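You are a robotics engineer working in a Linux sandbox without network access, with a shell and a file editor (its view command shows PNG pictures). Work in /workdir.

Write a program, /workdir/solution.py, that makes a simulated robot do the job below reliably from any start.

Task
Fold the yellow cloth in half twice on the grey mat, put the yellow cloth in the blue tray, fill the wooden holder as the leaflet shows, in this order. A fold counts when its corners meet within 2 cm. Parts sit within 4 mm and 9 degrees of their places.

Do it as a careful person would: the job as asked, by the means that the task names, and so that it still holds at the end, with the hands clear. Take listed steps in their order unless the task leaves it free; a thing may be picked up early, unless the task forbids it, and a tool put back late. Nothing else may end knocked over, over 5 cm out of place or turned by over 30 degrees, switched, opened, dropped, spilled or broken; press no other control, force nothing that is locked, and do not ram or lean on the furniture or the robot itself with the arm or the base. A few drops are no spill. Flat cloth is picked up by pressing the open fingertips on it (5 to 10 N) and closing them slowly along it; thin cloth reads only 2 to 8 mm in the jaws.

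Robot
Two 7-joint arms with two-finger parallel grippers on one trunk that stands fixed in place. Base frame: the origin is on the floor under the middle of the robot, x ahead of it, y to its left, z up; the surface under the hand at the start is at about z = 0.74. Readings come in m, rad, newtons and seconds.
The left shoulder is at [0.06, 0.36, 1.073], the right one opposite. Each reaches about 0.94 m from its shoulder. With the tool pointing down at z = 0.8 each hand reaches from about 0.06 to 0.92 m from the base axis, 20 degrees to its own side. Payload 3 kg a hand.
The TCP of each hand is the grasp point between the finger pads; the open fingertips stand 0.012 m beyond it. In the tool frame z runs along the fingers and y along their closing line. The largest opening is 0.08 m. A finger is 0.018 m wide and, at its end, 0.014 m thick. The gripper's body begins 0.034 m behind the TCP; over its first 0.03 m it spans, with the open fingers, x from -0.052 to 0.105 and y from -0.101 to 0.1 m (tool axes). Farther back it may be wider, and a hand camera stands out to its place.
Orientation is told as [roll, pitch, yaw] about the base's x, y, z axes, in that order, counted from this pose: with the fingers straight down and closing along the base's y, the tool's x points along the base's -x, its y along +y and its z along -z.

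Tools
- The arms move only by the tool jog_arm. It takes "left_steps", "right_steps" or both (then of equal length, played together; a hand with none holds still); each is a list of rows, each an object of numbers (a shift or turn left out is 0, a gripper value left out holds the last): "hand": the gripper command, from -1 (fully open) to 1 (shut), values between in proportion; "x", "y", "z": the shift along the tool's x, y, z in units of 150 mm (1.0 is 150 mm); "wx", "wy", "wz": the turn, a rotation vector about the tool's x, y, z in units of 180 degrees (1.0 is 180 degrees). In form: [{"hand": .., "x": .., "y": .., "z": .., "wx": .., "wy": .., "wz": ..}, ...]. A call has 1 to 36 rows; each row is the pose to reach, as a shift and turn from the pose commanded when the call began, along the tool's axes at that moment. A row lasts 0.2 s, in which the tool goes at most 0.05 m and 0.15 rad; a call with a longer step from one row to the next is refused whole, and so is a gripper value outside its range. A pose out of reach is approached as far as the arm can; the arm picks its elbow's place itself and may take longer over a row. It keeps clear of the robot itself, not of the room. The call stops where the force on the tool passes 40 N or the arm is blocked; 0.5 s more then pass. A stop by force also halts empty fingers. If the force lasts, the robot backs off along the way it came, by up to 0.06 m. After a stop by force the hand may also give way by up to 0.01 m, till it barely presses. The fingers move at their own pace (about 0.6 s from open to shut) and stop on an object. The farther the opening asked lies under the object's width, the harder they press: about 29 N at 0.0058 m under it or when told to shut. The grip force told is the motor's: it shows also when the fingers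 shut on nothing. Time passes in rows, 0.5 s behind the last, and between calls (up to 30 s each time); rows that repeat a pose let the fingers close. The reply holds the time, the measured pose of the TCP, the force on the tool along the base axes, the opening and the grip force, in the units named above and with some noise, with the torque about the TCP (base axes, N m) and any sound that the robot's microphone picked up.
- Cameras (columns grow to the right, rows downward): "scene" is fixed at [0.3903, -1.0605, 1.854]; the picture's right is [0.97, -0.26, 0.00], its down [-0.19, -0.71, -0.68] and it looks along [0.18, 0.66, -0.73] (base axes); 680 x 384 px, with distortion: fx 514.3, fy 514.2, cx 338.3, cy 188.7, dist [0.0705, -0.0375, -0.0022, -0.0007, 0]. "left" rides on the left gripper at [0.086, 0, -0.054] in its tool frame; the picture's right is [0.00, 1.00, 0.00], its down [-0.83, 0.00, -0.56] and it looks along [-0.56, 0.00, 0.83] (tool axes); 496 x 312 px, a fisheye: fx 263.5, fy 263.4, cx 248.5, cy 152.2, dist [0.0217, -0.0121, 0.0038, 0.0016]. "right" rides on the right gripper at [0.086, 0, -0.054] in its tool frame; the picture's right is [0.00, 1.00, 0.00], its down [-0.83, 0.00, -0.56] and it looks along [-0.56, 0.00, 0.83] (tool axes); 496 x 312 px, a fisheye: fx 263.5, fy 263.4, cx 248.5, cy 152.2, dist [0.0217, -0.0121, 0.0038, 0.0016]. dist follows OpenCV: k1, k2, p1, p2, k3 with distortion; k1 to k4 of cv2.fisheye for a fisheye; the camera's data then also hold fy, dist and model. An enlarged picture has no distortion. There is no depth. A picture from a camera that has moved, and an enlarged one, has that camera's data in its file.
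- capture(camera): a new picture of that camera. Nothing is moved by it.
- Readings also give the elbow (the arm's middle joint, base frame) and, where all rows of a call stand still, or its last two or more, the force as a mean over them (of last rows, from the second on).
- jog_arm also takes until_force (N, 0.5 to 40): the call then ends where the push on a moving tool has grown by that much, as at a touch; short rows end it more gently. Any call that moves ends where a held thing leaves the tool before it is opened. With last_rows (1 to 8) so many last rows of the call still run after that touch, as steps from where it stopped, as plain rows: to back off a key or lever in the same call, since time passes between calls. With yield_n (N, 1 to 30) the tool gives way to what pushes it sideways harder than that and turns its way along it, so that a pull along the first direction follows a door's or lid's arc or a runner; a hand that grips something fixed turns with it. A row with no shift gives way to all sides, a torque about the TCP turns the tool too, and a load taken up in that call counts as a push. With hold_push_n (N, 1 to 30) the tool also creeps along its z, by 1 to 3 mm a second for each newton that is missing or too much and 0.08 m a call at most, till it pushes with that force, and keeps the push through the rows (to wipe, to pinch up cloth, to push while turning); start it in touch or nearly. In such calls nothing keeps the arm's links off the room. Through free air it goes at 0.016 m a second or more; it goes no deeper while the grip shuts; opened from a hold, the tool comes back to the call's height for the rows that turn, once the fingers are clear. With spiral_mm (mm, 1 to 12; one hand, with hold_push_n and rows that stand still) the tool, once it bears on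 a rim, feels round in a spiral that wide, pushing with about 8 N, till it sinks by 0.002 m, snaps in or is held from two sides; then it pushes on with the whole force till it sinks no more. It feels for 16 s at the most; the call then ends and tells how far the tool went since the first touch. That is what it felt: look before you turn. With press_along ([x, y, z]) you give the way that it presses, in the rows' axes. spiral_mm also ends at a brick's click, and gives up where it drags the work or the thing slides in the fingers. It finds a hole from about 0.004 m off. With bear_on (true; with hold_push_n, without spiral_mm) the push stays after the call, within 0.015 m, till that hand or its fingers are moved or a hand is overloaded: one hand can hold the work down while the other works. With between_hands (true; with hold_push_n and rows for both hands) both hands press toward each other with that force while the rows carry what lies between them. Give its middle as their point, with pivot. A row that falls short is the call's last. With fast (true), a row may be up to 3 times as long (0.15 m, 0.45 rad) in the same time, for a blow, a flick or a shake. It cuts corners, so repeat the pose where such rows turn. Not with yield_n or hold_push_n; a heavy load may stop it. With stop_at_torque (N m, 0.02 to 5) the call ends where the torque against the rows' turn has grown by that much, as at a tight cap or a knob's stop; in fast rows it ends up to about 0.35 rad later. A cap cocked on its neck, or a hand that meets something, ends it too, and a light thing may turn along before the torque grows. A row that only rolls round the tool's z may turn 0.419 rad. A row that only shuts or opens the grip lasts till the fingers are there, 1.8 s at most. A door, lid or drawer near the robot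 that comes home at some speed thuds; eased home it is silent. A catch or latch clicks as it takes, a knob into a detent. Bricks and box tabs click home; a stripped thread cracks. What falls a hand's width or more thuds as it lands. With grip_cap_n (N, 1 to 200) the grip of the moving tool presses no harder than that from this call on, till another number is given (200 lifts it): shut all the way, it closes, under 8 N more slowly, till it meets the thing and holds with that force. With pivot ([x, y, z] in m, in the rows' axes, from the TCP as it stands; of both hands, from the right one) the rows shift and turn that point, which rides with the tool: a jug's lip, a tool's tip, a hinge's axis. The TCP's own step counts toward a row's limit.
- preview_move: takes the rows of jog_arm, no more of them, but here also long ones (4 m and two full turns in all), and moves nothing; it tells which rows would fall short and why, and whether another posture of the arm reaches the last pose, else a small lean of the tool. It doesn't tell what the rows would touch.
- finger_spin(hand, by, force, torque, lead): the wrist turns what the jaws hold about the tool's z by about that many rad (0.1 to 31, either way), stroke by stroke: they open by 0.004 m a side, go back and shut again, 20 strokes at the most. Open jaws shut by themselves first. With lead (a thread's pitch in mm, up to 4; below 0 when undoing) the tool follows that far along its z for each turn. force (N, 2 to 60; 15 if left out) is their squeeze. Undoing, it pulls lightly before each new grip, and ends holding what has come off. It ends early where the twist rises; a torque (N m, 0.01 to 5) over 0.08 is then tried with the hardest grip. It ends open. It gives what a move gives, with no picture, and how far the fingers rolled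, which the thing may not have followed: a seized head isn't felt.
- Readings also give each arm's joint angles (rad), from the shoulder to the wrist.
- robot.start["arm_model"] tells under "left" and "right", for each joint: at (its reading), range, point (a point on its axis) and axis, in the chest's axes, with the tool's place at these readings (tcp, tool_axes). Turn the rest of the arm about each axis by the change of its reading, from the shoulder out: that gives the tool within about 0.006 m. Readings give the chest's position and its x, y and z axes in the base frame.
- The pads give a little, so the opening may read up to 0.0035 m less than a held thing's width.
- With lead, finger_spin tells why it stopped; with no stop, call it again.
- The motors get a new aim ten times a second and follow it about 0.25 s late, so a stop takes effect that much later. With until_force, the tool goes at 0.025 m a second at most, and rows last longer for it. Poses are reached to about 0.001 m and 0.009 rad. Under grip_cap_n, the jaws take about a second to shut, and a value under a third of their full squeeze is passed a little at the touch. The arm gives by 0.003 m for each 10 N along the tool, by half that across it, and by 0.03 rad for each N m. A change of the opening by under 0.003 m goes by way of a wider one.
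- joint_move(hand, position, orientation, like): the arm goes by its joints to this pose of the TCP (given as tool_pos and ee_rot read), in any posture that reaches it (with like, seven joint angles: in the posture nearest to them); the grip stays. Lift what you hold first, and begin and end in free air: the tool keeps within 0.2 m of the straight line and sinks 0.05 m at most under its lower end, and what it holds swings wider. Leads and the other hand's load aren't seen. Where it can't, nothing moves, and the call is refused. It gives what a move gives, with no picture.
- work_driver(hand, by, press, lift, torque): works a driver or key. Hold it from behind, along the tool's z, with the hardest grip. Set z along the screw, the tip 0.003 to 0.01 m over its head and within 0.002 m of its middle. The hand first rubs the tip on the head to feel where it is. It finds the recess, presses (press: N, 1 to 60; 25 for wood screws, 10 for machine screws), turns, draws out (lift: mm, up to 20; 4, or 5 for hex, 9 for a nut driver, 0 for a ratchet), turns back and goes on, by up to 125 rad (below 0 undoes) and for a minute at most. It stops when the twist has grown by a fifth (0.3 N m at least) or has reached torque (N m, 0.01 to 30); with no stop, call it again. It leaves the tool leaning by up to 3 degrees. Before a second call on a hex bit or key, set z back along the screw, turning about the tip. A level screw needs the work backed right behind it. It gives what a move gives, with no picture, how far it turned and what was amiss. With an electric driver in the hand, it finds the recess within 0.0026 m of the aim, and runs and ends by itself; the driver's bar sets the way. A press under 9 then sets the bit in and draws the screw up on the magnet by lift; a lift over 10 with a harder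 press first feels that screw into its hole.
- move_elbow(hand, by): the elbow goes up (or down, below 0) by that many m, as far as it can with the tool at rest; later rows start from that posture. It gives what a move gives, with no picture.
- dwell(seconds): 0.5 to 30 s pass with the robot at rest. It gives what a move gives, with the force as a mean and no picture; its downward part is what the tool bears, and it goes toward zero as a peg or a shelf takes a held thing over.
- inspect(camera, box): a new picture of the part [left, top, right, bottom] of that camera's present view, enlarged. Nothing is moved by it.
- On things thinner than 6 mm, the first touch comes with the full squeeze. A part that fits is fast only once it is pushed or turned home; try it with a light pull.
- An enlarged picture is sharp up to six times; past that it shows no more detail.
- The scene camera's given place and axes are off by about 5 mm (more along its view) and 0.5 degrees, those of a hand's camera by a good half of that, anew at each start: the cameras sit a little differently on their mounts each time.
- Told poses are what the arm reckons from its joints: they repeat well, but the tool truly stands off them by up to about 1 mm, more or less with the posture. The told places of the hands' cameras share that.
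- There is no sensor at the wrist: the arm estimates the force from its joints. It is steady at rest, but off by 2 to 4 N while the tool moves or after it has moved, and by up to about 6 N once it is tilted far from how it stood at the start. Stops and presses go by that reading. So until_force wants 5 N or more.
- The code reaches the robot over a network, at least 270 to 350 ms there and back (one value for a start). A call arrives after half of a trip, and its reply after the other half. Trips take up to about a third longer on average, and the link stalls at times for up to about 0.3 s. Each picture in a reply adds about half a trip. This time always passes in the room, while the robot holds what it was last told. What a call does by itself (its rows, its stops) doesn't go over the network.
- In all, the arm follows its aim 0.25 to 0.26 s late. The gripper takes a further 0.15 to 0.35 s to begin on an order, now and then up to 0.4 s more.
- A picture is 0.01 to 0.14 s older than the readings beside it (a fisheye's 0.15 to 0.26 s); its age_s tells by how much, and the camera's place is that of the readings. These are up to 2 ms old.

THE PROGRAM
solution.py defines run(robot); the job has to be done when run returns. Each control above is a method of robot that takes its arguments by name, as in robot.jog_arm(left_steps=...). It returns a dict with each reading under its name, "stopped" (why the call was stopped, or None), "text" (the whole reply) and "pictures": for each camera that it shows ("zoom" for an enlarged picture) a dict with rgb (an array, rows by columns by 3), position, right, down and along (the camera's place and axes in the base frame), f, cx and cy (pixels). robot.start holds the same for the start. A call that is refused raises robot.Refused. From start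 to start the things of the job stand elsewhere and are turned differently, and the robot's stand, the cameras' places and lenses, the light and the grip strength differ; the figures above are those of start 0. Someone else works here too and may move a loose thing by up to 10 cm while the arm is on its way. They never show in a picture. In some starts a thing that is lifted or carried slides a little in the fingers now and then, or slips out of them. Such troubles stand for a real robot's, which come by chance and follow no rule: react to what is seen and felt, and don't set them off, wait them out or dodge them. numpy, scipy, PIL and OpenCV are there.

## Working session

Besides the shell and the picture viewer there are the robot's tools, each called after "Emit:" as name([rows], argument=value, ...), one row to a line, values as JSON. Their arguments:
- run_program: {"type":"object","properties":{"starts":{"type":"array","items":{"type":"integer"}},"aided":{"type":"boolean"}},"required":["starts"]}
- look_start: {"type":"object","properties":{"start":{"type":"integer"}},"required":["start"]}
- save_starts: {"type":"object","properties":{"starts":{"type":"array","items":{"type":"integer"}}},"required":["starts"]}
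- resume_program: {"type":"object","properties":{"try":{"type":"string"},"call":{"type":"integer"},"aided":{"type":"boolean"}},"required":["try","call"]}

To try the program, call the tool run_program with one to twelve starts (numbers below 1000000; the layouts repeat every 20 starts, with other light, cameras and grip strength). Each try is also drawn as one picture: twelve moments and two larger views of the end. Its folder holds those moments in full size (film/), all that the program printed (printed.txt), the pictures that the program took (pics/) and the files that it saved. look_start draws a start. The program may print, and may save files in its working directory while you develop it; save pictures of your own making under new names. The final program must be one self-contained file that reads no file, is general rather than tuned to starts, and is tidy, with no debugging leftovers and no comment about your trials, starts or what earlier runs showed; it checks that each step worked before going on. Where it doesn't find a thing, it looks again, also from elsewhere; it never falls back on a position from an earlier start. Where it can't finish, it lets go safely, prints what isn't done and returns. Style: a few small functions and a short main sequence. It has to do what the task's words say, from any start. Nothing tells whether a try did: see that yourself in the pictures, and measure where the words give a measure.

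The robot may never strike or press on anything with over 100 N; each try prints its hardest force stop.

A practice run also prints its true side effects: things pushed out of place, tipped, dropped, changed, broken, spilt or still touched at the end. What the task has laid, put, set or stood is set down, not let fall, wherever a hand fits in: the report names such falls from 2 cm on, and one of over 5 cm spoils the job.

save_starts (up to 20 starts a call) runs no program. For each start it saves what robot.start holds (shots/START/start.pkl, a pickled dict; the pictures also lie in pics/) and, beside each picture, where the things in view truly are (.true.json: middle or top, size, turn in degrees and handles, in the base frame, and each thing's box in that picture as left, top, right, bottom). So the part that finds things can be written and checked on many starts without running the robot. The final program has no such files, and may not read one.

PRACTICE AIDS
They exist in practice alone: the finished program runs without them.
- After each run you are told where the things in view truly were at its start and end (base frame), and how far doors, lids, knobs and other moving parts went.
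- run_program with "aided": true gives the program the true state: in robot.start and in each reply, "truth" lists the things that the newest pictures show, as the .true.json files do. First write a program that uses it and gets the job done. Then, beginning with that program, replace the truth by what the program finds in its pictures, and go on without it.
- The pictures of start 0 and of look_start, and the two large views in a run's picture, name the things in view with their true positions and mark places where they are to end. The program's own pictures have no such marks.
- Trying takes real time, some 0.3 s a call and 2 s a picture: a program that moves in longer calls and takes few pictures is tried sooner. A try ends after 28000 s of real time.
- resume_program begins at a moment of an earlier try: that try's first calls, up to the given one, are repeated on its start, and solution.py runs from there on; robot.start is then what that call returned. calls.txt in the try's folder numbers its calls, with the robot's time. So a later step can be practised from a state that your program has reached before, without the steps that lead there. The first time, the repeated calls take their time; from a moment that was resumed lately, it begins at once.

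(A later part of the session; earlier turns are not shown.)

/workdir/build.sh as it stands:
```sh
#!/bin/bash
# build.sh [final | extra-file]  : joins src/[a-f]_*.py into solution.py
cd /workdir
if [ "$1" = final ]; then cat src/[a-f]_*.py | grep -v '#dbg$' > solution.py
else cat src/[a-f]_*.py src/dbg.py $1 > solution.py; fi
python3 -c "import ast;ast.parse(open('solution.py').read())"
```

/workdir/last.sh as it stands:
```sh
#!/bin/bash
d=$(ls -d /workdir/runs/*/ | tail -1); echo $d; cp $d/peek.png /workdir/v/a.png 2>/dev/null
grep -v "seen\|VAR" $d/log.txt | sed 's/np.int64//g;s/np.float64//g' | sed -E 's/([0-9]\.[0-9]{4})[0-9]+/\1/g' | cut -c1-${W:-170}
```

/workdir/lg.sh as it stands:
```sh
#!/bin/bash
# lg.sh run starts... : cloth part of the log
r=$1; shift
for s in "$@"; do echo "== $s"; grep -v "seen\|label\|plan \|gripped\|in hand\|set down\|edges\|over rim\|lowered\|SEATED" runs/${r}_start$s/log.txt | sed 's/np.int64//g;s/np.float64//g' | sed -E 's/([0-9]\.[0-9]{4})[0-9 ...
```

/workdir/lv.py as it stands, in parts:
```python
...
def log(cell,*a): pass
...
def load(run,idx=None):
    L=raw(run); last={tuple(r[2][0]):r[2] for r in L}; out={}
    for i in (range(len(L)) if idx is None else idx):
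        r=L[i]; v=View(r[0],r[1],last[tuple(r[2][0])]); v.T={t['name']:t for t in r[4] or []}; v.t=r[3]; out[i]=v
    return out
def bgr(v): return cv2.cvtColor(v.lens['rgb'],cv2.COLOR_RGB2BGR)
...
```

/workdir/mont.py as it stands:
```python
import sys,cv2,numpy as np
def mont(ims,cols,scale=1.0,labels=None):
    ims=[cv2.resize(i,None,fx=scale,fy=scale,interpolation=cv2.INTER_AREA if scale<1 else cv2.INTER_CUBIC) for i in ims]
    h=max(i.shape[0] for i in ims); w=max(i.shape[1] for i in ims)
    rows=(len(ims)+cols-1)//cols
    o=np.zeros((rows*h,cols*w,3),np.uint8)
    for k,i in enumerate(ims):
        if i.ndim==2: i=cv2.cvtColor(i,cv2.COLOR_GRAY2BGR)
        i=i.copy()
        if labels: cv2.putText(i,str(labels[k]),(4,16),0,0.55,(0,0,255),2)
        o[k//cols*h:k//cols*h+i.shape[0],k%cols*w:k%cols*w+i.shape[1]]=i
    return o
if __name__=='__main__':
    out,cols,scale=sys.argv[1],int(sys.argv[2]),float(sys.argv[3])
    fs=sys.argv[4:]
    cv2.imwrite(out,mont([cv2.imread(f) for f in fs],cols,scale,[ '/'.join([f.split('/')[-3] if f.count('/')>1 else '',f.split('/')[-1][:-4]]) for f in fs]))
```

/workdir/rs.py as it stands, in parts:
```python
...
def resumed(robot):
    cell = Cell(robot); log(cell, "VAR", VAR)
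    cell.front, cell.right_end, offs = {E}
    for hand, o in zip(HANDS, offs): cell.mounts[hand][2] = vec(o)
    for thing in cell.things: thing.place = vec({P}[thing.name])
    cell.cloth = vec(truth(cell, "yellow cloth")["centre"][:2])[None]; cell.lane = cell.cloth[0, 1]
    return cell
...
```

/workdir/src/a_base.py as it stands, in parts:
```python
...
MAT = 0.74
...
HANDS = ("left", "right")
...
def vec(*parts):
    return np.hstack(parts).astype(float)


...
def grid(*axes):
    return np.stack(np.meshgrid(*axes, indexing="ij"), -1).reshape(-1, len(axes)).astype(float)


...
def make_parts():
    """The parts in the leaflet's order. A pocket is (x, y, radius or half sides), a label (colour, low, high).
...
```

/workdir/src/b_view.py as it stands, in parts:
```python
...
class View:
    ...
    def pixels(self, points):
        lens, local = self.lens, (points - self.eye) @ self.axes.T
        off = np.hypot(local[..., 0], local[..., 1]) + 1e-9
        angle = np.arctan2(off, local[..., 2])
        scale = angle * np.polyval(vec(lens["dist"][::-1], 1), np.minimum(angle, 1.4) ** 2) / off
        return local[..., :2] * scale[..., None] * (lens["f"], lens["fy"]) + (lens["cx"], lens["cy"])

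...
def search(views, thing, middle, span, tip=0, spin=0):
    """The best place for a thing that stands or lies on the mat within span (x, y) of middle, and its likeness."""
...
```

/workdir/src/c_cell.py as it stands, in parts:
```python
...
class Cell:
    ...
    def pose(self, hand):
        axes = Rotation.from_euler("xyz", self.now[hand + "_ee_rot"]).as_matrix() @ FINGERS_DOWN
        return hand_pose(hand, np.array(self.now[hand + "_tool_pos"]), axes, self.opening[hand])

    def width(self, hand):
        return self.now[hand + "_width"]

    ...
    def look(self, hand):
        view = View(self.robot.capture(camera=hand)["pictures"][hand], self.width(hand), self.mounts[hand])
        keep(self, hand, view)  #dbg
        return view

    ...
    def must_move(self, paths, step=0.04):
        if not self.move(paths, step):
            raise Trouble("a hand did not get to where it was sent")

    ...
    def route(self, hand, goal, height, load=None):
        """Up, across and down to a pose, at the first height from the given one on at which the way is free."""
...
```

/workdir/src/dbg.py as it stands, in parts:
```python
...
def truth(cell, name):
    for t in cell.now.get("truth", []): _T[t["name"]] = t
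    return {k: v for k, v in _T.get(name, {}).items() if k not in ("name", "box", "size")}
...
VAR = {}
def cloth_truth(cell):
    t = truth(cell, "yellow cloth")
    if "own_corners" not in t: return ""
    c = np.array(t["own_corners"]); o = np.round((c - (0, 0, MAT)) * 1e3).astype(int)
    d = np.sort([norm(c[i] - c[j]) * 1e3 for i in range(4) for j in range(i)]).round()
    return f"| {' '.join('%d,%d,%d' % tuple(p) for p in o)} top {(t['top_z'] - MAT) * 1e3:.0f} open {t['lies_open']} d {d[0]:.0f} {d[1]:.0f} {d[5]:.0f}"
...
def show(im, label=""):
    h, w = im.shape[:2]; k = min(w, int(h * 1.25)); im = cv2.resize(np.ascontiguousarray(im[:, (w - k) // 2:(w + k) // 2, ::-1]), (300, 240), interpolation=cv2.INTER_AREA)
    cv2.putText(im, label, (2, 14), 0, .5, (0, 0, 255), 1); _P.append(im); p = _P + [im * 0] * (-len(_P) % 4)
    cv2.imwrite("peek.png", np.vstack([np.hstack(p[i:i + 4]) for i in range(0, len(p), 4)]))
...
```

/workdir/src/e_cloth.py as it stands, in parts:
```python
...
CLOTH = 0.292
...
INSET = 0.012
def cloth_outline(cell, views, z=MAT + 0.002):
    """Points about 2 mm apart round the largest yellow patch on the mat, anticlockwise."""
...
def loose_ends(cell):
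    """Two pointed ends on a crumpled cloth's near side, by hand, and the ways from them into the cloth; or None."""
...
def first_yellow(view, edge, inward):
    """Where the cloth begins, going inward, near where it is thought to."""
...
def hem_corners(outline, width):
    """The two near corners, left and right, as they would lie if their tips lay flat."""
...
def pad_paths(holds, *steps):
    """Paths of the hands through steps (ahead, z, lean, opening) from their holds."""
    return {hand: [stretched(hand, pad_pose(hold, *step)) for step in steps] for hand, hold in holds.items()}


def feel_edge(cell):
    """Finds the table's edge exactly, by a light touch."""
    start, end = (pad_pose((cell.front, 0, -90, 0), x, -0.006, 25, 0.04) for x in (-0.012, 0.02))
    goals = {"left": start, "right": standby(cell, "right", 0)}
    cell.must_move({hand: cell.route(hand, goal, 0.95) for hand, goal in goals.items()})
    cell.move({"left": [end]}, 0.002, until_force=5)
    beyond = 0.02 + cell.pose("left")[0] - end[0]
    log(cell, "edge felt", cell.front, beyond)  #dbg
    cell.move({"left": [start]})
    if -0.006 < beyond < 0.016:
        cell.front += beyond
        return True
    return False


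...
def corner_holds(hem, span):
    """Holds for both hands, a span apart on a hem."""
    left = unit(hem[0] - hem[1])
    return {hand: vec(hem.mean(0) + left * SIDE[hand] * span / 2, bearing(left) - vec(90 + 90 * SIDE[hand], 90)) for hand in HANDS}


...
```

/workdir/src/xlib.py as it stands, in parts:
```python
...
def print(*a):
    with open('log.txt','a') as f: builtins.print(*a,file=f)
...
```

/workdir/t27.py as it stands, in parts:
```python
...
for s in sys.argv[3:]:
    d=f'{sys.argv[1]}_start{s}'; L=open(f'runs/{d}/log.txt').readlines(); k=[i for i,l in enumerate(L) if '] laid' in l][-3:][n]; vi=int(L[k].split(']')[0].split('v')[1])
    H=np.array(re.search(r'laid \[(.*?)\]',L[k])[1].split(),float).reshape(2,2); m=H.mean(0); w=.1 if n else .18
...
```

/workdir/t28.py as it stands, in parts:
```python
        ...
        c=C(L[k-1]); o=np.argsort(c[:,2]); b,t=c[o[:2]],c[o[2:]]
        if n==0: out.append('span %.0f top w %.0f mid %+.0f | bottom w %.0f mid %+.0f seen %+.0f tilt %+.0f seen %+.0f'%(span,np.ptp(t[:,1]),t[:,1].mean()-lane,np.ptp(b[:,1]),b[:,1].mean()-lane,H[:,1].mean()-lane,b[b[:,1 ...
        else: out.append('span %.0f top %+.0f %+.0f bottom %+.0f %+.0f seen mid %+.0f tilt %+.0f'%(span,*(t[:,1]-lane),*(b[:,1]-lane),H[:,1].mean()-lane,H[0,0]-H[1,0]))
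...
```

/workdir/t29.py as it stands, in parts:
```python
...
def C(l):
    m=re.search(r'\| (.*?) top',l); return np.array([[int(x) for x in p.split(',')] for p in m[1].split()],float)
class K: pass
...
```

View /workdir/v/a.png

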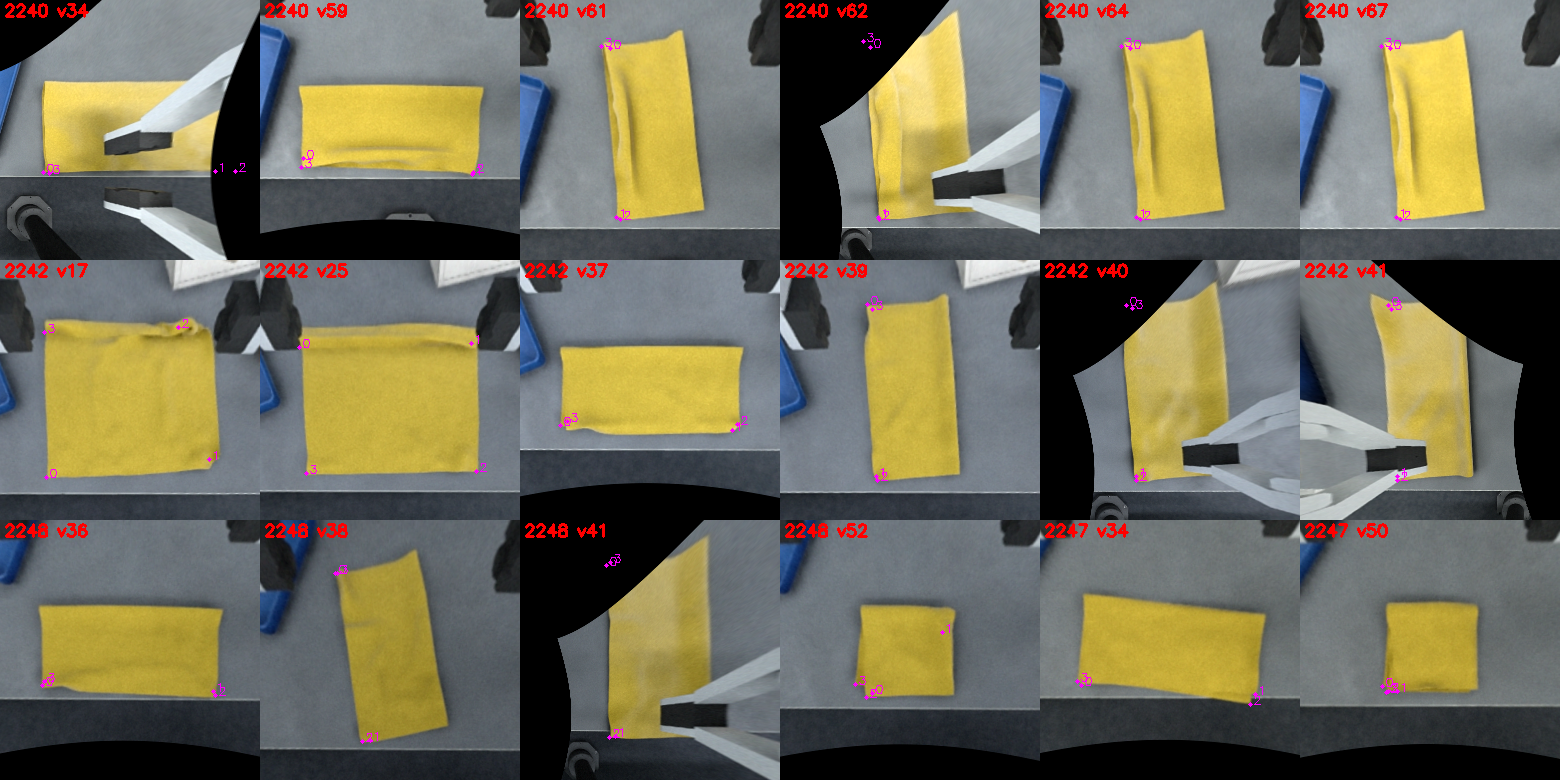

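```bash
cd /workdir && W=150 ./lg.sh 043 2248 | grep -v "pressed" | awk '/v4[0-9]|v5[0-2]/' | cut -c1-140; cat > t31.py <<'E'
"""hem before the slide (fold n): overlay of hem_corners and true corners"""
from lv import *
import re
class K: pass
cell=K(); cell.parts=make_parts(); cell.parts[0].place=vec(.5,-.9,.8,0,0,0)
ims=[];lab=[]; n=int(sys.argv[2])
for s in sys.argv[3:]:
    d=f'{sys.argv[1]}_start{s}'; L=open(f'runs/{d}/log.txt').readlines(); k=[i for i,l in enumerate(L) if '] laid' in l][-3:][n]; vi=lambda l:int(l.split(']')[0].split('v')[1])
    e=[l for l in L if 'edge felt' in l][0].split(); cell.front=(float(e[-2])+float(e[-1]))
    j=max(i for i in range(k) if '] slid' in L[i]); a=vi(L[j])
    for idx in ([a-3,a-2],[a-1,a]):
        V=list(load(d,idx).values()); O=cloth_outline(cell,V); c=np.array(V[0].T['yellow cloth']['own_corners']); c=c[np.argsort(c[:,0])[:2]]
        m=vec(c[:,0].mean(),(V[0].tcp[1]+V[1].tcp[1])/2); w=.1 if n else .18
        P=grid(m[0]+np.linspace(.8*w,-.2*w,200),m[1]+np.linspace(w,-w,400),[MAT+.002]).reshape(200,400,3)
        im=np.hstack([cv2.remap(bgr(v),v.pixels(P).astype(np.float32),None,2)[:,q:q+200] for v,q in zip(V,(0,200))]); px=lambda p:(int((m[1]+w-p[1])*200/w),int((m[0]+.8*w-p[0])*200/w))
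        try:
            H=hem_corners(O,.15 if n else CLOTH); cv2.line(im,px(H[0]),px(H[1]),(255,0,0),1)
        except Trouble: pass
        for p in c: cv2.circle(im,px(p),2,(255,0,255),-1); cv2.putText(im,'%d'%((p[2]-MAT)*1e3),px(p-(.012,0,0)),0,.35,(255,0,255))
        ims.append(im); lab.append(s)
cv2.imwrite('v/a.png',mont(ims,4,1,lab))
E
python3 t31.py 043 0 2241 2246 2247 2249 2252 2253 2243 2251
```

```text
[349 v42] slid -0.012 | 815,116,1 521,100,1 521,113,3 812,112,4 top 16 open 0.5 d 6 13 294
[353 v42] joints [[-1.182, 0.075], [-0.483, 0.087]] | 815,116,1 521,100,1 521,113,3 812,112,4 top 16 open 0.5 d 6 13 294
[361 v43] SCOOP [0.0029, 0.0025] | 812,116,1 536,95,29 532,97,44 808,113,4 top 44 open 0.48 d 6 16 284
[367 v43] pull 0.116 [-0.3  0.1] [0.0029, 0.0025]
[368 v43] pull 0.121 [-0.8  0. ] [0.0029, 0.0025]
[369 v43] pull 0.126 [-2.9  4.2] [0.0029, 0.0025]
[376 v45] drawn 0.0119 | 539,103,5 718,100,173 719,103,188 555,129,12 top 188 open 0.33 d 15 31 257
[379 v47] drawn 0.0030 | 545,102,6 720,99,188 721,102,203 560,128,12 top 203 open 0.32 d 15 31 264
[381 v49] drawn -0.0060 | 554,101,6 720,99,198 720,102,212 569,127,12 top 212 open 0.31 d 14 31 265
[389 v50] laid [ 0.559  0.115  0.553 -0.011] | 555,102,5 659,-16,5 568,109,38 570,128,12 top 38 open 0.27 d 31 32 169
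[392 v51] opened | 555,102,6 658,-17,4 552,108,21 570,128,12 top 27 open 0.27 d 16 28 170
[403 v52] LOOK [0.166 0.157] 0.0239 | 555,102,3 658,-17,4 548,111,5 570,129,11 top 27 open 0.27 d 12 29 171
[403 v52] STEP stow
```

View /workdir/v/a.png

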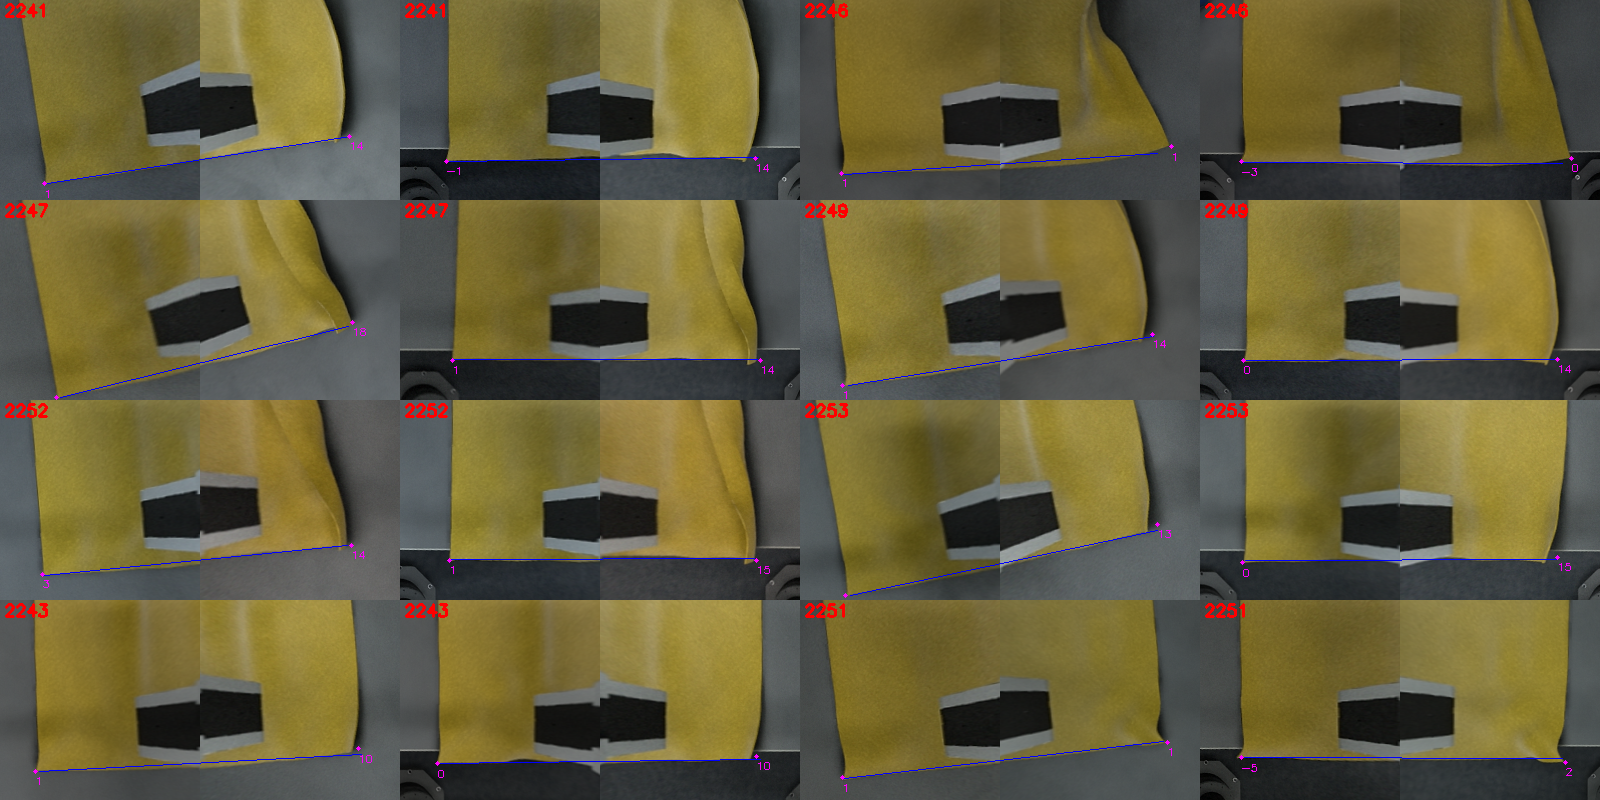

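```bash
cd /workdir; python3 lv.py 5 043/2248:26,31,32,33,34 043/2242:30,31,32,34,35 043/2247:28,29,30,31,32 043/2251:19,24,25,26,27; W=150 ./lg.sh 043 2248 | grep -v "pressed\|pull" | awk '/ v2[1-9]| v3[0-8]/' | cut -c1-130
```

```text
[193 v21] LOOK [0.287 0.279] 0.0665 | 567,139,2 624,-98,5 816,-94,11 838,180,17 top 28 open 0.75 d 192 244 351
[193 v21] STEP spread
[209 v23] PINCH [0.0026, 0.0042] | 599,144,39 658,-94,45 812,-91,11 838,182,16 top 55 open 0.67 d 158 243 331
[220 v23] span 0.2349 | 670,179,338 669,-77,344 716,-88,82 685,169,75 top 352 open 0.09 d 256 259 373
[227 v25] drawn -0.0165 | 719,179,162 718,-75,169 574,-119,1 558,172,2 top 177 open 0.54 d 226 227 368
[240 v26] LOOK [0.299 0.293] 0.0782 | 864,174,9 870,-72,11 601,-125,1 570,165,1 top 29 open 0.9 d 246 274 398
[240 v26] STEP fold
[258 v30] slid -0.012 | 814,185,9 810,-59,7 527,-102,1 521,189,-5 top 25 open 0.93 d 244 286 406
[262 v30] joints [[-0.548, -0.169], [-0.52, -0.033]] | 814,185,9 810,-59,7 527,-102,1 521,189,-5 top 25 open 0.93 d 244 286 406
[269 v31] SCOOP [0.0022, 0.002] | 806,187,8 803,-58,6 535,-93,34 538,179,21 top 34 open 0.91 d 245 268 391
[286 v33] drawn -1.1102e-16 | 553,194,1 549,-85,13 719,-100,177 720,185,164 top 177 open 0.62 d 234 237 381
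[294 v34] laid [ 0.552  0.189  0.543 -0.087] | 553,195,1 545,-93,5 557,-94,25 569,192,12 top 25 open 0.49 d 20 23 290
[297 v35] opened | 554,195,1 544,-93,7 541,-97,8 557,193,3 top 16 open 0.51 d 4 5 292
[308 v36] LOOK [0.311 0.153] 0.0442 | 553,195,1 543,-95,3 535,-98,4 560,191,4 top 16 open 0.5 d 9 9 294
[308 v36] STEP turn_strip
[326 v36] LAG [[0.001, -0.001, 0.004, 0.585, -0.001, -0.115]] [] {'left': array([  0.6998,   0.045 ,   0.812 , -90.    ,   0.    ,
[327 v37] slid 0.012 | 828,142,1 544,83,1 542,96,3 826,138,4 top 17 open 0.49 d 5 13 290
[333 v38] LOOK [0.308 0.153] 0.0428 | 828,142,1 544,83,1 542,96,3 826,138,4 top 17 open 0.49 d 5 13 290
[333 v38] STEP fold
```

View /workdir/v/a.png

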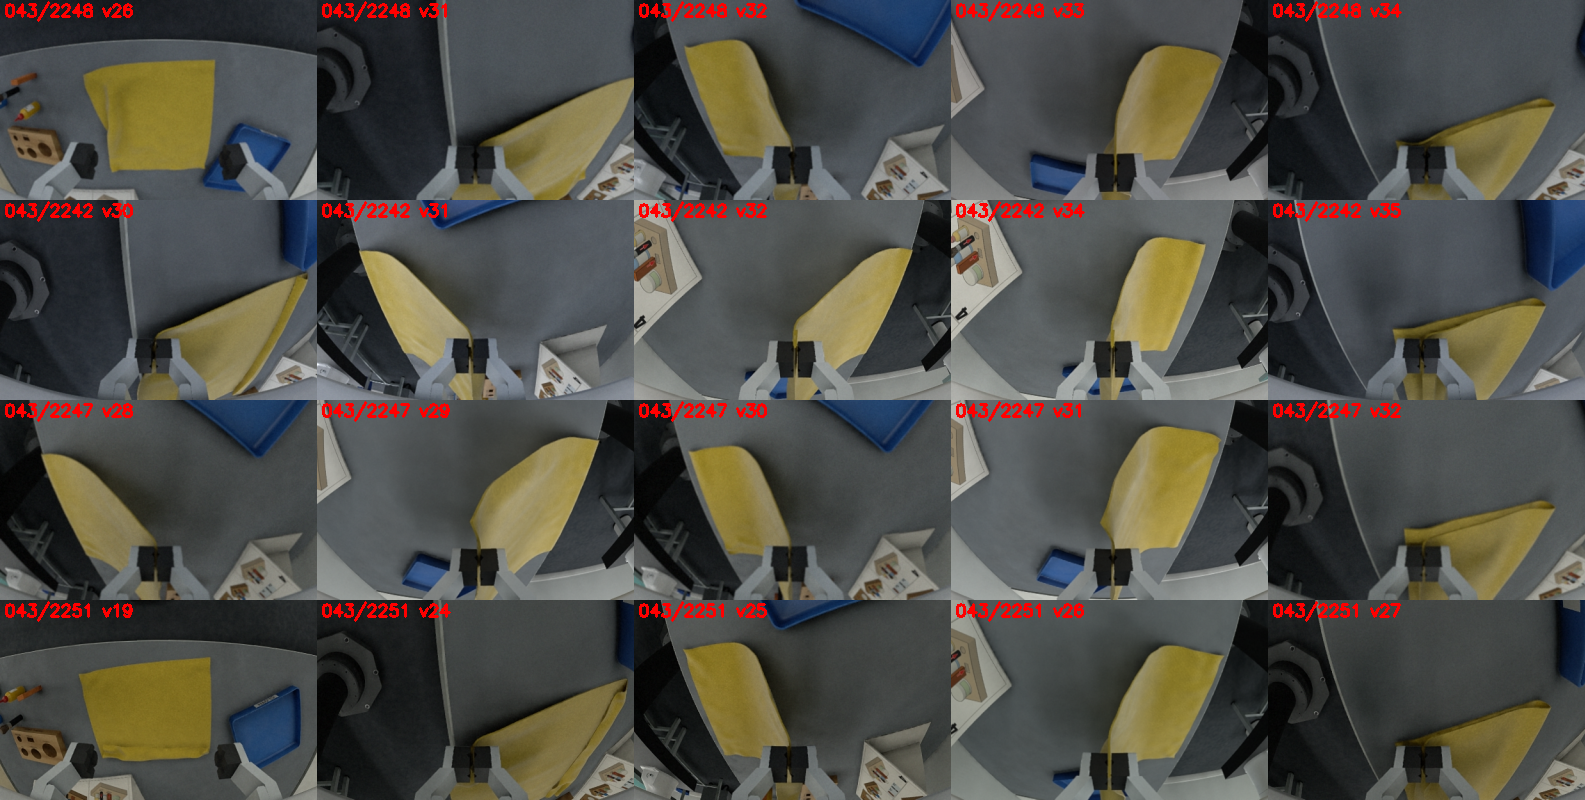

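```bash
cd /workdir && cat > t32.py <<'E'
"""first spread: heap with true corners and pinch spots | result"""
from lv import *
import re
class K: pass
cell=K(); cell.parts=make_parts(); cell.parts[0].place=vec(.5,-.9,.8,0,0,0)
def C(l):
    m=re.search(r'\| (.*?) top',l); return np.array([[int(x) for x in p.split(',')] for p in m[1].split()],float)
ims=[];lab=[]; N=200
for d in sys.argv[1:]:
    d=d.replace('/','_start'); L=open(f'runs/{d}/log.txt').readlines(); vi=lambda l:int(l.split(']')[0].split('v')[1])
    e=[l for l in L if 'edge felt' in l][0].split(); cell.front=(float(e[-2])+float(e[-1]))
    j=min(i for i,l in enumerate(L) if '] PINCH' in l); a=vi(L[j]); sp=[l for l in L if '] span' in l][0]; nx=[l for l in L[j:] if 'LOOK' in l][0]
    v,vl,vr,v2=load(d,[a-2,a-1,a,vi(nx)]).values(); cell.cloth=cloth_outline(cell,[v]); ends,ways=loose_ends(cell)
    spots=[first_yellow(w,ends[h],ways[h])+.019*ways[h] for h,w in zip(HANDS,(vl,vr))]
    c=C(sp); span=float(sp.split()[3])*1e3; w=list(load(d,[a+1,a+2]).values()); lane=(w[0].tcp[1]+w[1].tcp[1])*500
    print(d[-4:],'span %.0f'%span,'L',c[3,1]-lane-span/2//1,c[3,2],'R',lane-span/2//1-c[2,1],c[2,2],'bottom w',c[0,1]-c[1,1],re.search(r'open \S+',nx)[0])
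    for w,h in ((v,.14),(v2,.19)):
        t=w.T['yellow cloth']; m=vec(t['centre'])-(.02*(w is v),0,0); s=np.linspace(h,-h,N); P=w.pixels(grid(m[0]+s,m[1]+s,[MAT+.002]).reshape(N,N,3)).astype(np.float32); im=cv2.remap(bgr(w),P,None,1)
        im=np.uint8(((im/np.percentile(im,99))**1.8*240).clip(0,255)); px=lambda p:(int((m[1]+h-p[1])*N/2/h),int((m[0]+h-p[0])*N/2/h))
        for p in t['own_corners']: cv2.circle(im,px(p),2,(255,0,255),-1)
        if w is v:
            for p in spots: cv2.circle(im,px(p),3,(255,0,0),1)
        ims.append(im); lab.append(d[-4:] if w is v else '')
cv2.imwrite('v/a.png',mont(ims,8,1,lab))
E
python3 t32.py $(ls runs | grep '^04[23]' | sed 's/_start/\//') | sed -E 's/\.[0-9]{3,}//g'
```

```text
2200 span 131 L 45 314.0 R 25 349.0 bottom w 116.0 open 0.65
2204 span 258 L 18 359.0 R 21 347.0 bottom w 257.0 open 0.82
2207 span 238 L 14 352.0 R 17 350.0 bottom w 233.0 open 0.77
2212 span 240 L 16 361.0 R 17 371.0 bottom w 231.0 open 0.76
2213 span 261 L 20 352.0 R 19 350.0 bottom w 206.0 open 0.78
2214 span 260 L 16 356.0 R 18 348.0 bottom w 252.0 open 0.8
2215 span 257 L 10 368.0 R 23 358.0 bottom w 266.0 open 0.79
2216 span 260 L 16 354.0 R 23 347.0 bottom w 244.0 open 0.97
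2217 span 261 L 19 357.0 R 19 351.0 bottom w 251.0 open 0.83
2218 span 259 L 12 365.0 R 18 352.0 bottom w 258.0 open 0.75
2219 span 0 L -8 182.0 R 34 410.0 bottom w 27.0 open 0.32
2230 span 237 L 14 353.0 R 35 359.0 bottom w 225.0 open 0.91
2240 span 135 L 35 289.0 R 26 341.0 bottom w 166.0 open 0.58
2241 span 225 L 22 328.0 R 23 333.0 bottom w 219.0 open 0.74
2242 span 210 L 16 340.0 R 2 321.0 bottom w 263.0 open 0.84
2243 span 259 L 17 343.0 R 15 345.0 bottom w 271.0 open 0.88
2245 span 234 L 17 346.0 R 26 338.0 bottom w 263.0 open 0.96
2246 span 263 L 19 345.0 R 23 346.0 bottom w 220.0 open 0.78
2247 span 235 L 15 342.0 R 21 343.0 bottom w 228.0 open 0.77
2248 span 230 L 16 344.0 R 34 345.0 bottom w 190.0 open 0.75
2249 span 263 L 18 343.0 R 20 337.0 bottom w 235.0 open 0.78
2251 span 253 L 17 338.0 R 25 338.0 bottom w 221.0 open 0.71
2252 span 237 L 15 351.0 R 33 353.0 bottom w 236.0 open 0.76
2253 span 256 L 16 345.0 R 22 340.0 bottom w 206.0 open 0.86
```

View /workdir/v/a.png

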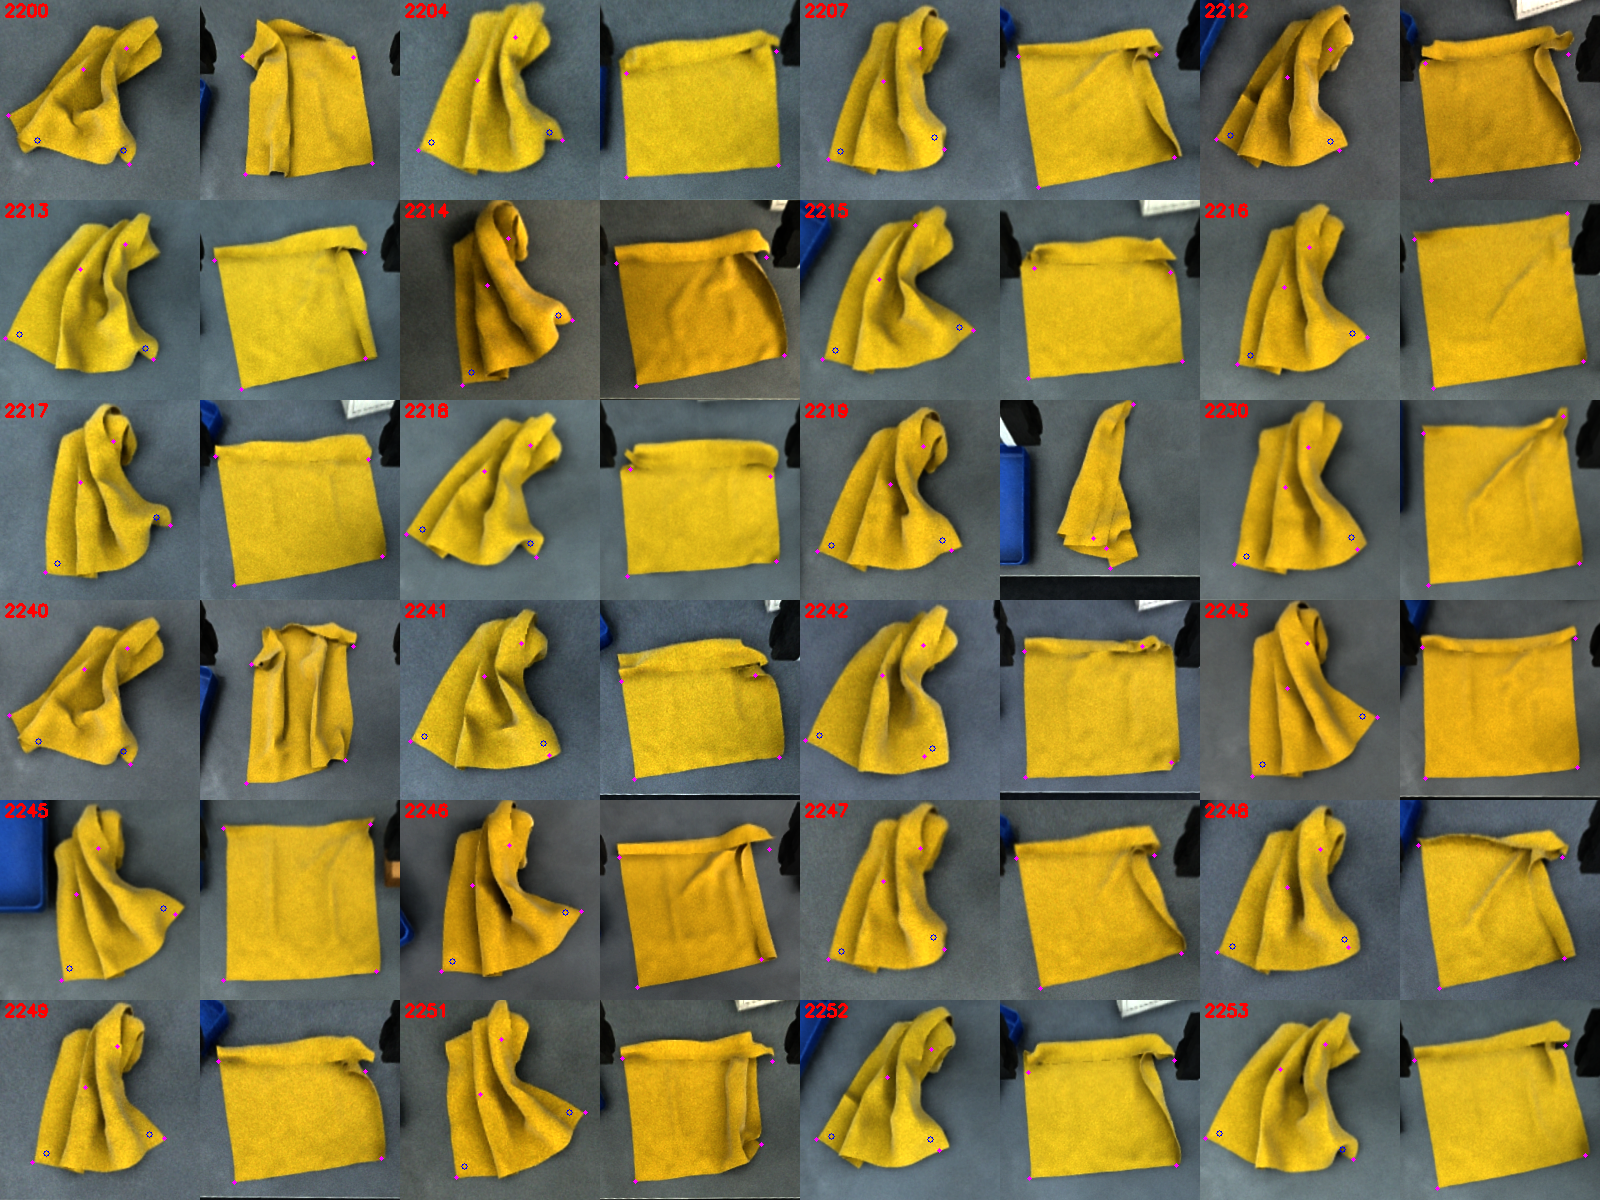

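```bash
cd /workdir && cat rs.py; python3 - <<'E'
import pickle,glob
s=pickle.load(open(glob.glob('shots/*/start.pkl')[0],'rb'))
for j in s['arm_model']['left']['joints'] if 'joints' in s['arm_model']['left'] else s['arm_model']['left']: print(j)
E
W=700 ./lg.sh 043 2240 | grep -A3 "270 v33" | cut -c1-700 | tail -3; W=120 ./lg.sh 043 2242 | grep -v "pull\|pressed" | tail -16
```

```text
"""rs.py run time experiment.py 'dict(...)' : builds a resume experiment with the cell's knowledge taken from that run's log"""
import sys,re,os
run,t,exp,var=sys.argv[1:5]; P={}
for l in open(f'/workdir/runs/{run}/log.txt'):
    m=re.match(r'\[(\d+) ',l)
    if not m or int(m[1])>float(t): continue
    if '] edges' in l: e=l.split('edges ')[1].split(' ',2); E=(float(e[0]),float(e[1]),eval(e[2].replace('array','')))
    m=re.search(r'seen (.*?) \[(.*?)\] ([\d.]+)',l)
    if m and float(m[3])>.27: P[m[1]]=[float(x) for x in (m[2].split()+[0])[:6]]
open('/tmp/x.py','w').write(f'''
VAR.update({var})
def resumed(robot):
    cell = Cell(robot); log(cell, "VAR", VAR)
    cell.front, cell.right_end, offs = {E}
    for hand, o in zip(HANDS, offs): cell.mounts[hand][2] = vec(o)
    for thing in cell.things: thing.place = vec({P}[thing.name])
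    cell.cloth = vec(truth(cell, "yellow cloth")["centre"][:2])[None]; cell.lane = cell.cloth[0, 1]
    return cell
'''+open(exp).read())
os.system('/workdir/build.sh /tmp/x.py')
at
range
point
axis
slides
tcp
tool_axes
[271 v33] SHORT [[0.078, -0.138, 0.187, 89.897, -15.172, -0.115], [0.111, -0.161, 0.174, -0.699, -0.284, -0.175]]
[271 v33] UNWIND left [0.62, 0.471, -0.347, 2.136, -2.859, -0.572, 1.641]
[276 v33] UNWOUND [0.194, 0.096, 0.141, 2.728, -0.061, 0.318, -1.173]
[371 v50] LAG [[-0.001, -0.0, 0.003, -0.0, 0.0, 0.0], [-0.0, 0.002, 0.006, -0.001, -0.004, 0.057]] [] {'left': array([  
[372 v50] PINCH [0.0112, 0.0035] | 898,169,1 655,157,19 651,164,23 885,165,3 top 54 open 0.43 d 9 14 248
[375 v50] LAG [[-0.001, 0.002, 0.0, -0.379, 0.196, -0.014], [0.001, -0.004, -0.001, -0.21, 0.019, 0.128]] [] {'left': ar
[382 v50] STOP stopped in row 1 (left hand): the held thing left the tool; the commanded pose is now the measured one
[382 v50] TROUBLE the cloth is not in the fingers
[389 v50] span 0 | 688,157,151 697,148,331 684,168,332 716,161,161 top 425 open 0.09 d 24 30 181
[396 v51] drawn -0.0195 | 619,174,10 762,168,87 762,182,91 638,184,10 top 179 open 0.24 d 15 21 165
[399 v51] LAG [[0.04, 0.001, -0.081, 0.092, 4.052, 1.999]] ['right hand out of reach, approached as far as the arm can: 
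[400 v51] SHORT [[0.04, 0.001, -0.082, 0.092, 4.052, 1.999]]
[409 v52] LOOK [0.262 0.136] 0.026 | 619,173,11 806,164,1 810,170,2 638,183,11 top 66 open 0.28 d 7 21 191
[409 v52] STEP spread
[427 v54] LAG [[-0.0, 0.0, 0.005, 0.131, 0.332, -0.274], [0.001, 0.002, 0.006, 0.127, -0.039, 0.268]] [] {'left': array(
[429 v54] PINCH [0.0044, 0.0044] | 609,118,18 826,139,32 829,142,40 634,150,14 top 65 open 0.26 d 9 41 222
[453 v54] span 0.2574 | 644,8,296 714,233,330 719,239,338 723,26,224 top 363 open 0.22 d 11 108 246
[460 v56] TROUBLE the cloth does not show
[469 v56] span 0.263 | 644,10,301 712,235,331 719,241,339 722,27,227 top 363 open 0.22 d 12 109 246
```

```bash
cd /workdir && python3 - <<'E'
import pickle,glob
s=pickle.load(open(glob.glob('shots/*/start.pkl')[0],'rb'))
print(s['arm_model']['left']['range'])
E
grep -n "" runs/043_start2248/calls.txt | sed -n '1,3p' | cut -c1-150; awk '/25[5-9]\.|26[0-3]\./' runs/043_start2248/calls.txt | cut -c1-100 | head; grep "edge felt" runs/043_start2248/log.txt; for d in runs/04[23]*; do echo ${d: -4} $(grep "edge felt" $d/log.txt | awk '{printf "%.2f", $5}') $(grep "] joints" $d/log.txt | sed -E 's/.*joints //; s/ \|.*//; s/[][,]//g; s/(\.[0-9])[0-9]+/\1/g' | tr '\n' '|'); done | sort -k2 | awk 'NR%2'
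```

```text
[[-2.86234, 2.86234], [-1.72788, 1.72788], [-2.86234, 2.86234], [0.10472, 3.03687], [-2.86234, 2.86234], [-0.57596, 3.12414], [-3.64774, 2.07694]]
1:1 1.2 s dwell
2:2 1.6 s capture
3:3 2.1 s capture
130 255.7 s jog_arm
131 257.7 s jog_arm
132 258.1 s capture
133 258.7 s capture
134 261.6 s jog_arm
[88 v11] edge felt 0.5240000000000002 0.005845263400155232
2230 0.38 -0.5 -0.5 -1.0 -0.1|-0.8 -0.4 -0.6 0.0|0.3 -0.3|
2246 0.43 -0.7 -0.3 -0.7 -0.2|-1.6 0.1 -0.5 -0.0|-1.5 0.0|
2214 0.43 -0.9 -0.4 -0.5 -0.1|-1.7 0.2 -0.4 -0.0|-1.9 0.0|
2240 0.43 -2.3 0.0 -0.7 -0.0|0.0 -0.4 -0.7 -0.0|
2219 0.48 -0.3 -0.3 -0.9 0.1|-1.9 -0.0 -0.7 0.2|-0.9 -0.4|
2245 0.48 -0.5 -0.1 -0.4 -0.2|-1.1 0.1 -0.4 -0.1|-1.5 0.4|
2215 0.48 -0.8 -0.2 -0.8 -0.1|-1.4 0.1 -0.7 0.0|-1.6 0.4|
2207 0.52 -0.4 -0.2 -1.0 0.3|-1.5 -0.0 -0.8 0.3|-1.8 0.3|
2248 0.52 -0.5 -0.1 -0.5 -0.0|-1.1 0.0 -0.4 0.0|-1.7 0.4|-1.6 0.3|-1.6 0.2|
2253 0.53 -0.3 -0.1 -0.6 0.0|-1.0 -0.0 -0.6 0.1|-1.6 0.4|
2243 0.53 -0.4 -0.2 -0.4 0.0|-1.2 -0.0 -0.3 0.1|-1.8 0.3|
2242 0.57 -0.2 -0.1 -0.6 0.1|
```

```bash
cd /workdir && cat > x9.py <<'E'
def run(robot):
    cell = resumed(robot); cell.front = VAR["front"]
    l, r = cell.pose("left"), cell.pose("right"); cell.lane = (l[1] + r[1]) / 2
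    hem = grid([cell.front], cell.lane + (l[1] - r[1] + .03) * vec(.5, -.5)); span = min(CLOTH, l[1] - r[1] + .03) - 2 * VAR.get("inset", INSET)
    holds = corner_holds(hem, span); lean = VAR["lean"]
    starts = pad_paths(holds, (-0.028, 0.04, lean, 0.08), (-0.028, -0.018, lean, 0.08))
    cell.must_move({hand: cell.route(hand, above, MAT) + [above, start] for hand, (above, start) in starts.items()}, 0.025)
    for step in VAR["path"]:
        cell.must_move(pad_paths(holds, step, step), 0.0025)
        v = cell.look("left"); y = holds["left"][1] + .012
        P = grid([y], MAT + np.linspace(.055, -.025, 240), cell.front + np.linspace(-.035, .065, 300))[:, [2, 0, 1]].reshape(240, 300, 3)
        show(cv2.convertScaleAbs(cv2.remap(v.lens["rgb"], v.pixels(P).astype(np.float32), None, 2), alpha=1.5), str(step))
        c = np.array(truth(cell, "yellow cloth")["own_corners"]); log(cell, step, ((c[np.argmax(c @ (-1, 1, 0))] - vec(holds["left"][:2], MAT)) * 1e3).round(), cell.width("left"))
E
python3 rs.py 043_start2248 258 x9.py "dict(front=.5298,lean=18,path=[(-.013,-.018,18,.08),(-.008,-.010,18,.08),(-.0025,-.002,18,.08),(-.002,.003,18,.07),(.004,.012,18,.045),(.009,.02,18,.02),(.009,.02,18,.01),(.009,.02,18,0)])"
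```

```text
(no output)
```

Emit:
resume_program(try="043_start2248", call=133, aided=true)

```text
start 2248: the program ran to its end; ended at 285 s after 20 calls; force stops 0; side effects: wiping cloth is still touched; picture: runs/044_start2248/film.png
truly, at the start (base frame, m): yellow cloth middle [0.729, 0.059, 0.759], its own corners [[0.727, 0.076, 0.741], [0.78, 0.031, 0.741], [0.643, -0.009, 0.741], [0.636, 0.174, 0.742]], 32% lying open; grey mat top [0.88, -0.005, 0.74], turned -90.0 degrees; cloth tray top [0.856, 0.309, 0.744], turned -110.0 degrees; finger cot jar middle [0.745, -0.555, 0.769], turned 74.0 degrees; cleaner bottle middle [0.795, -0.193, 0.79], turned -109.0 degrees; oil bottle middle [0.703, -0.25, 0.787], turned -80.0 degrees; dusting brush middle [0.63, -0.351, 0.787], turned -70.0 degrees; deburring stone middle [0.635, -0.225, 0.777], turned -59.0 degrees; blue tray middle [0.856, 0.309, 0.754], turned -110.0 degrees; wooden holder middle [0.805, -0.335, 0.754], turned -90.0 degrees
truly, at the end (base frame, m): yellow cloth middle [0.664, 0.045, 0.744], its own corners [[0.806, 0.19, 0.748], [0.809, -0.058, 0.747], [0.535, -0.094, 0.773], [0.536, 0.18, 0.768]], 89% lying open; grey mat top [0.88, -0.005, 0.74], turned -90.0 degrees; cloth tray top [0.856, 0.309, 0.744], turned -110.0 degrees; finger cot jar middle [0.745, -0.555, 0.769], turned 74.0 degrees; cleaner bottle middle [0.663, -0.436, 0.79], turned -108.0 degrees; oil bottle middle [0.679, -0.287, 0.787], turned -80.0 degrees; dusting brush middle [0.63, -0.351, 0.787], turned -70.0 degrees; deburring stone middle [0.594, -0.277, 0.777], turned -91.0 degrees; blue tray middle [0.856, 0.309, 0.754], turned -110.0 degrees; wooden holder middle [0.805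, -0.335, 0.754], turned -90.0 degrees
```

```bash
cd /workdir; ./last.sh | cut -c1-100
```

```text
/workdir/runs/044_start2248/
[266 v0] (-0.013, -0.018, 18, 0.08) [-9. 13. -5.] 0.0796
[269 v1] (-0.008, -0.01, 18, 0.08) [-8. 13. -3.] 0.0796
[271 v2] (-0.0025, -0.002, 18, 0.08) [-3. 13.  4.] 0.0796
[274 v3] (-0.002, 0.003, 18, 0.07) [-1. 12. 10.] 0.0696
[277 v4] (0.004, 0.012, 18, 0.045) [ 4.  9. 21.] 0.0455
[279 v5] (0.009, 0.02, 18, 0.02) [12.  4. 32.] 0.0205
[282 v6] (0.009, 0.02, 18, 0.01) [ 7.  3. 30.] 0.0109
[284 v7] (0.009, 0.02, 18, 0) [ 6.  4. 28.] 0.0022
```

View /workdir/v/a.png

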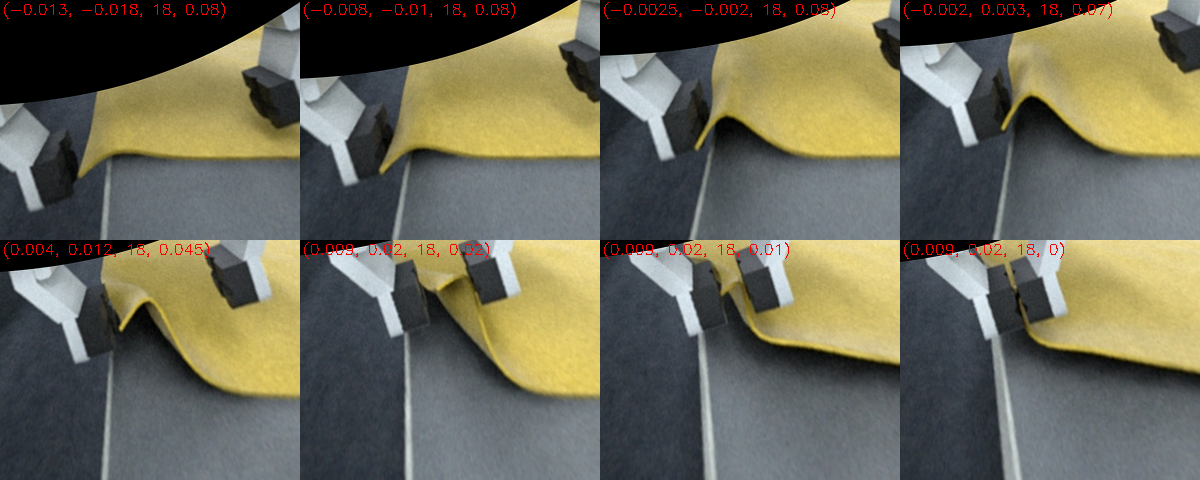

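```bash
cd /workdir; python3 rs.py 043_start2248 258 x9.py "dict(front=.5298,lean=18,path=[(-.009,-.022,18,.08),(-.005,0,18,.08),(-.004,.008,18,.08),(-.001,.016,18,.06),(.005,.025,18,.04),(.005,.025,18,.02),(.005,.025,18,.01),(.005,.025,18,0)])"
```

```text
(no output)
```

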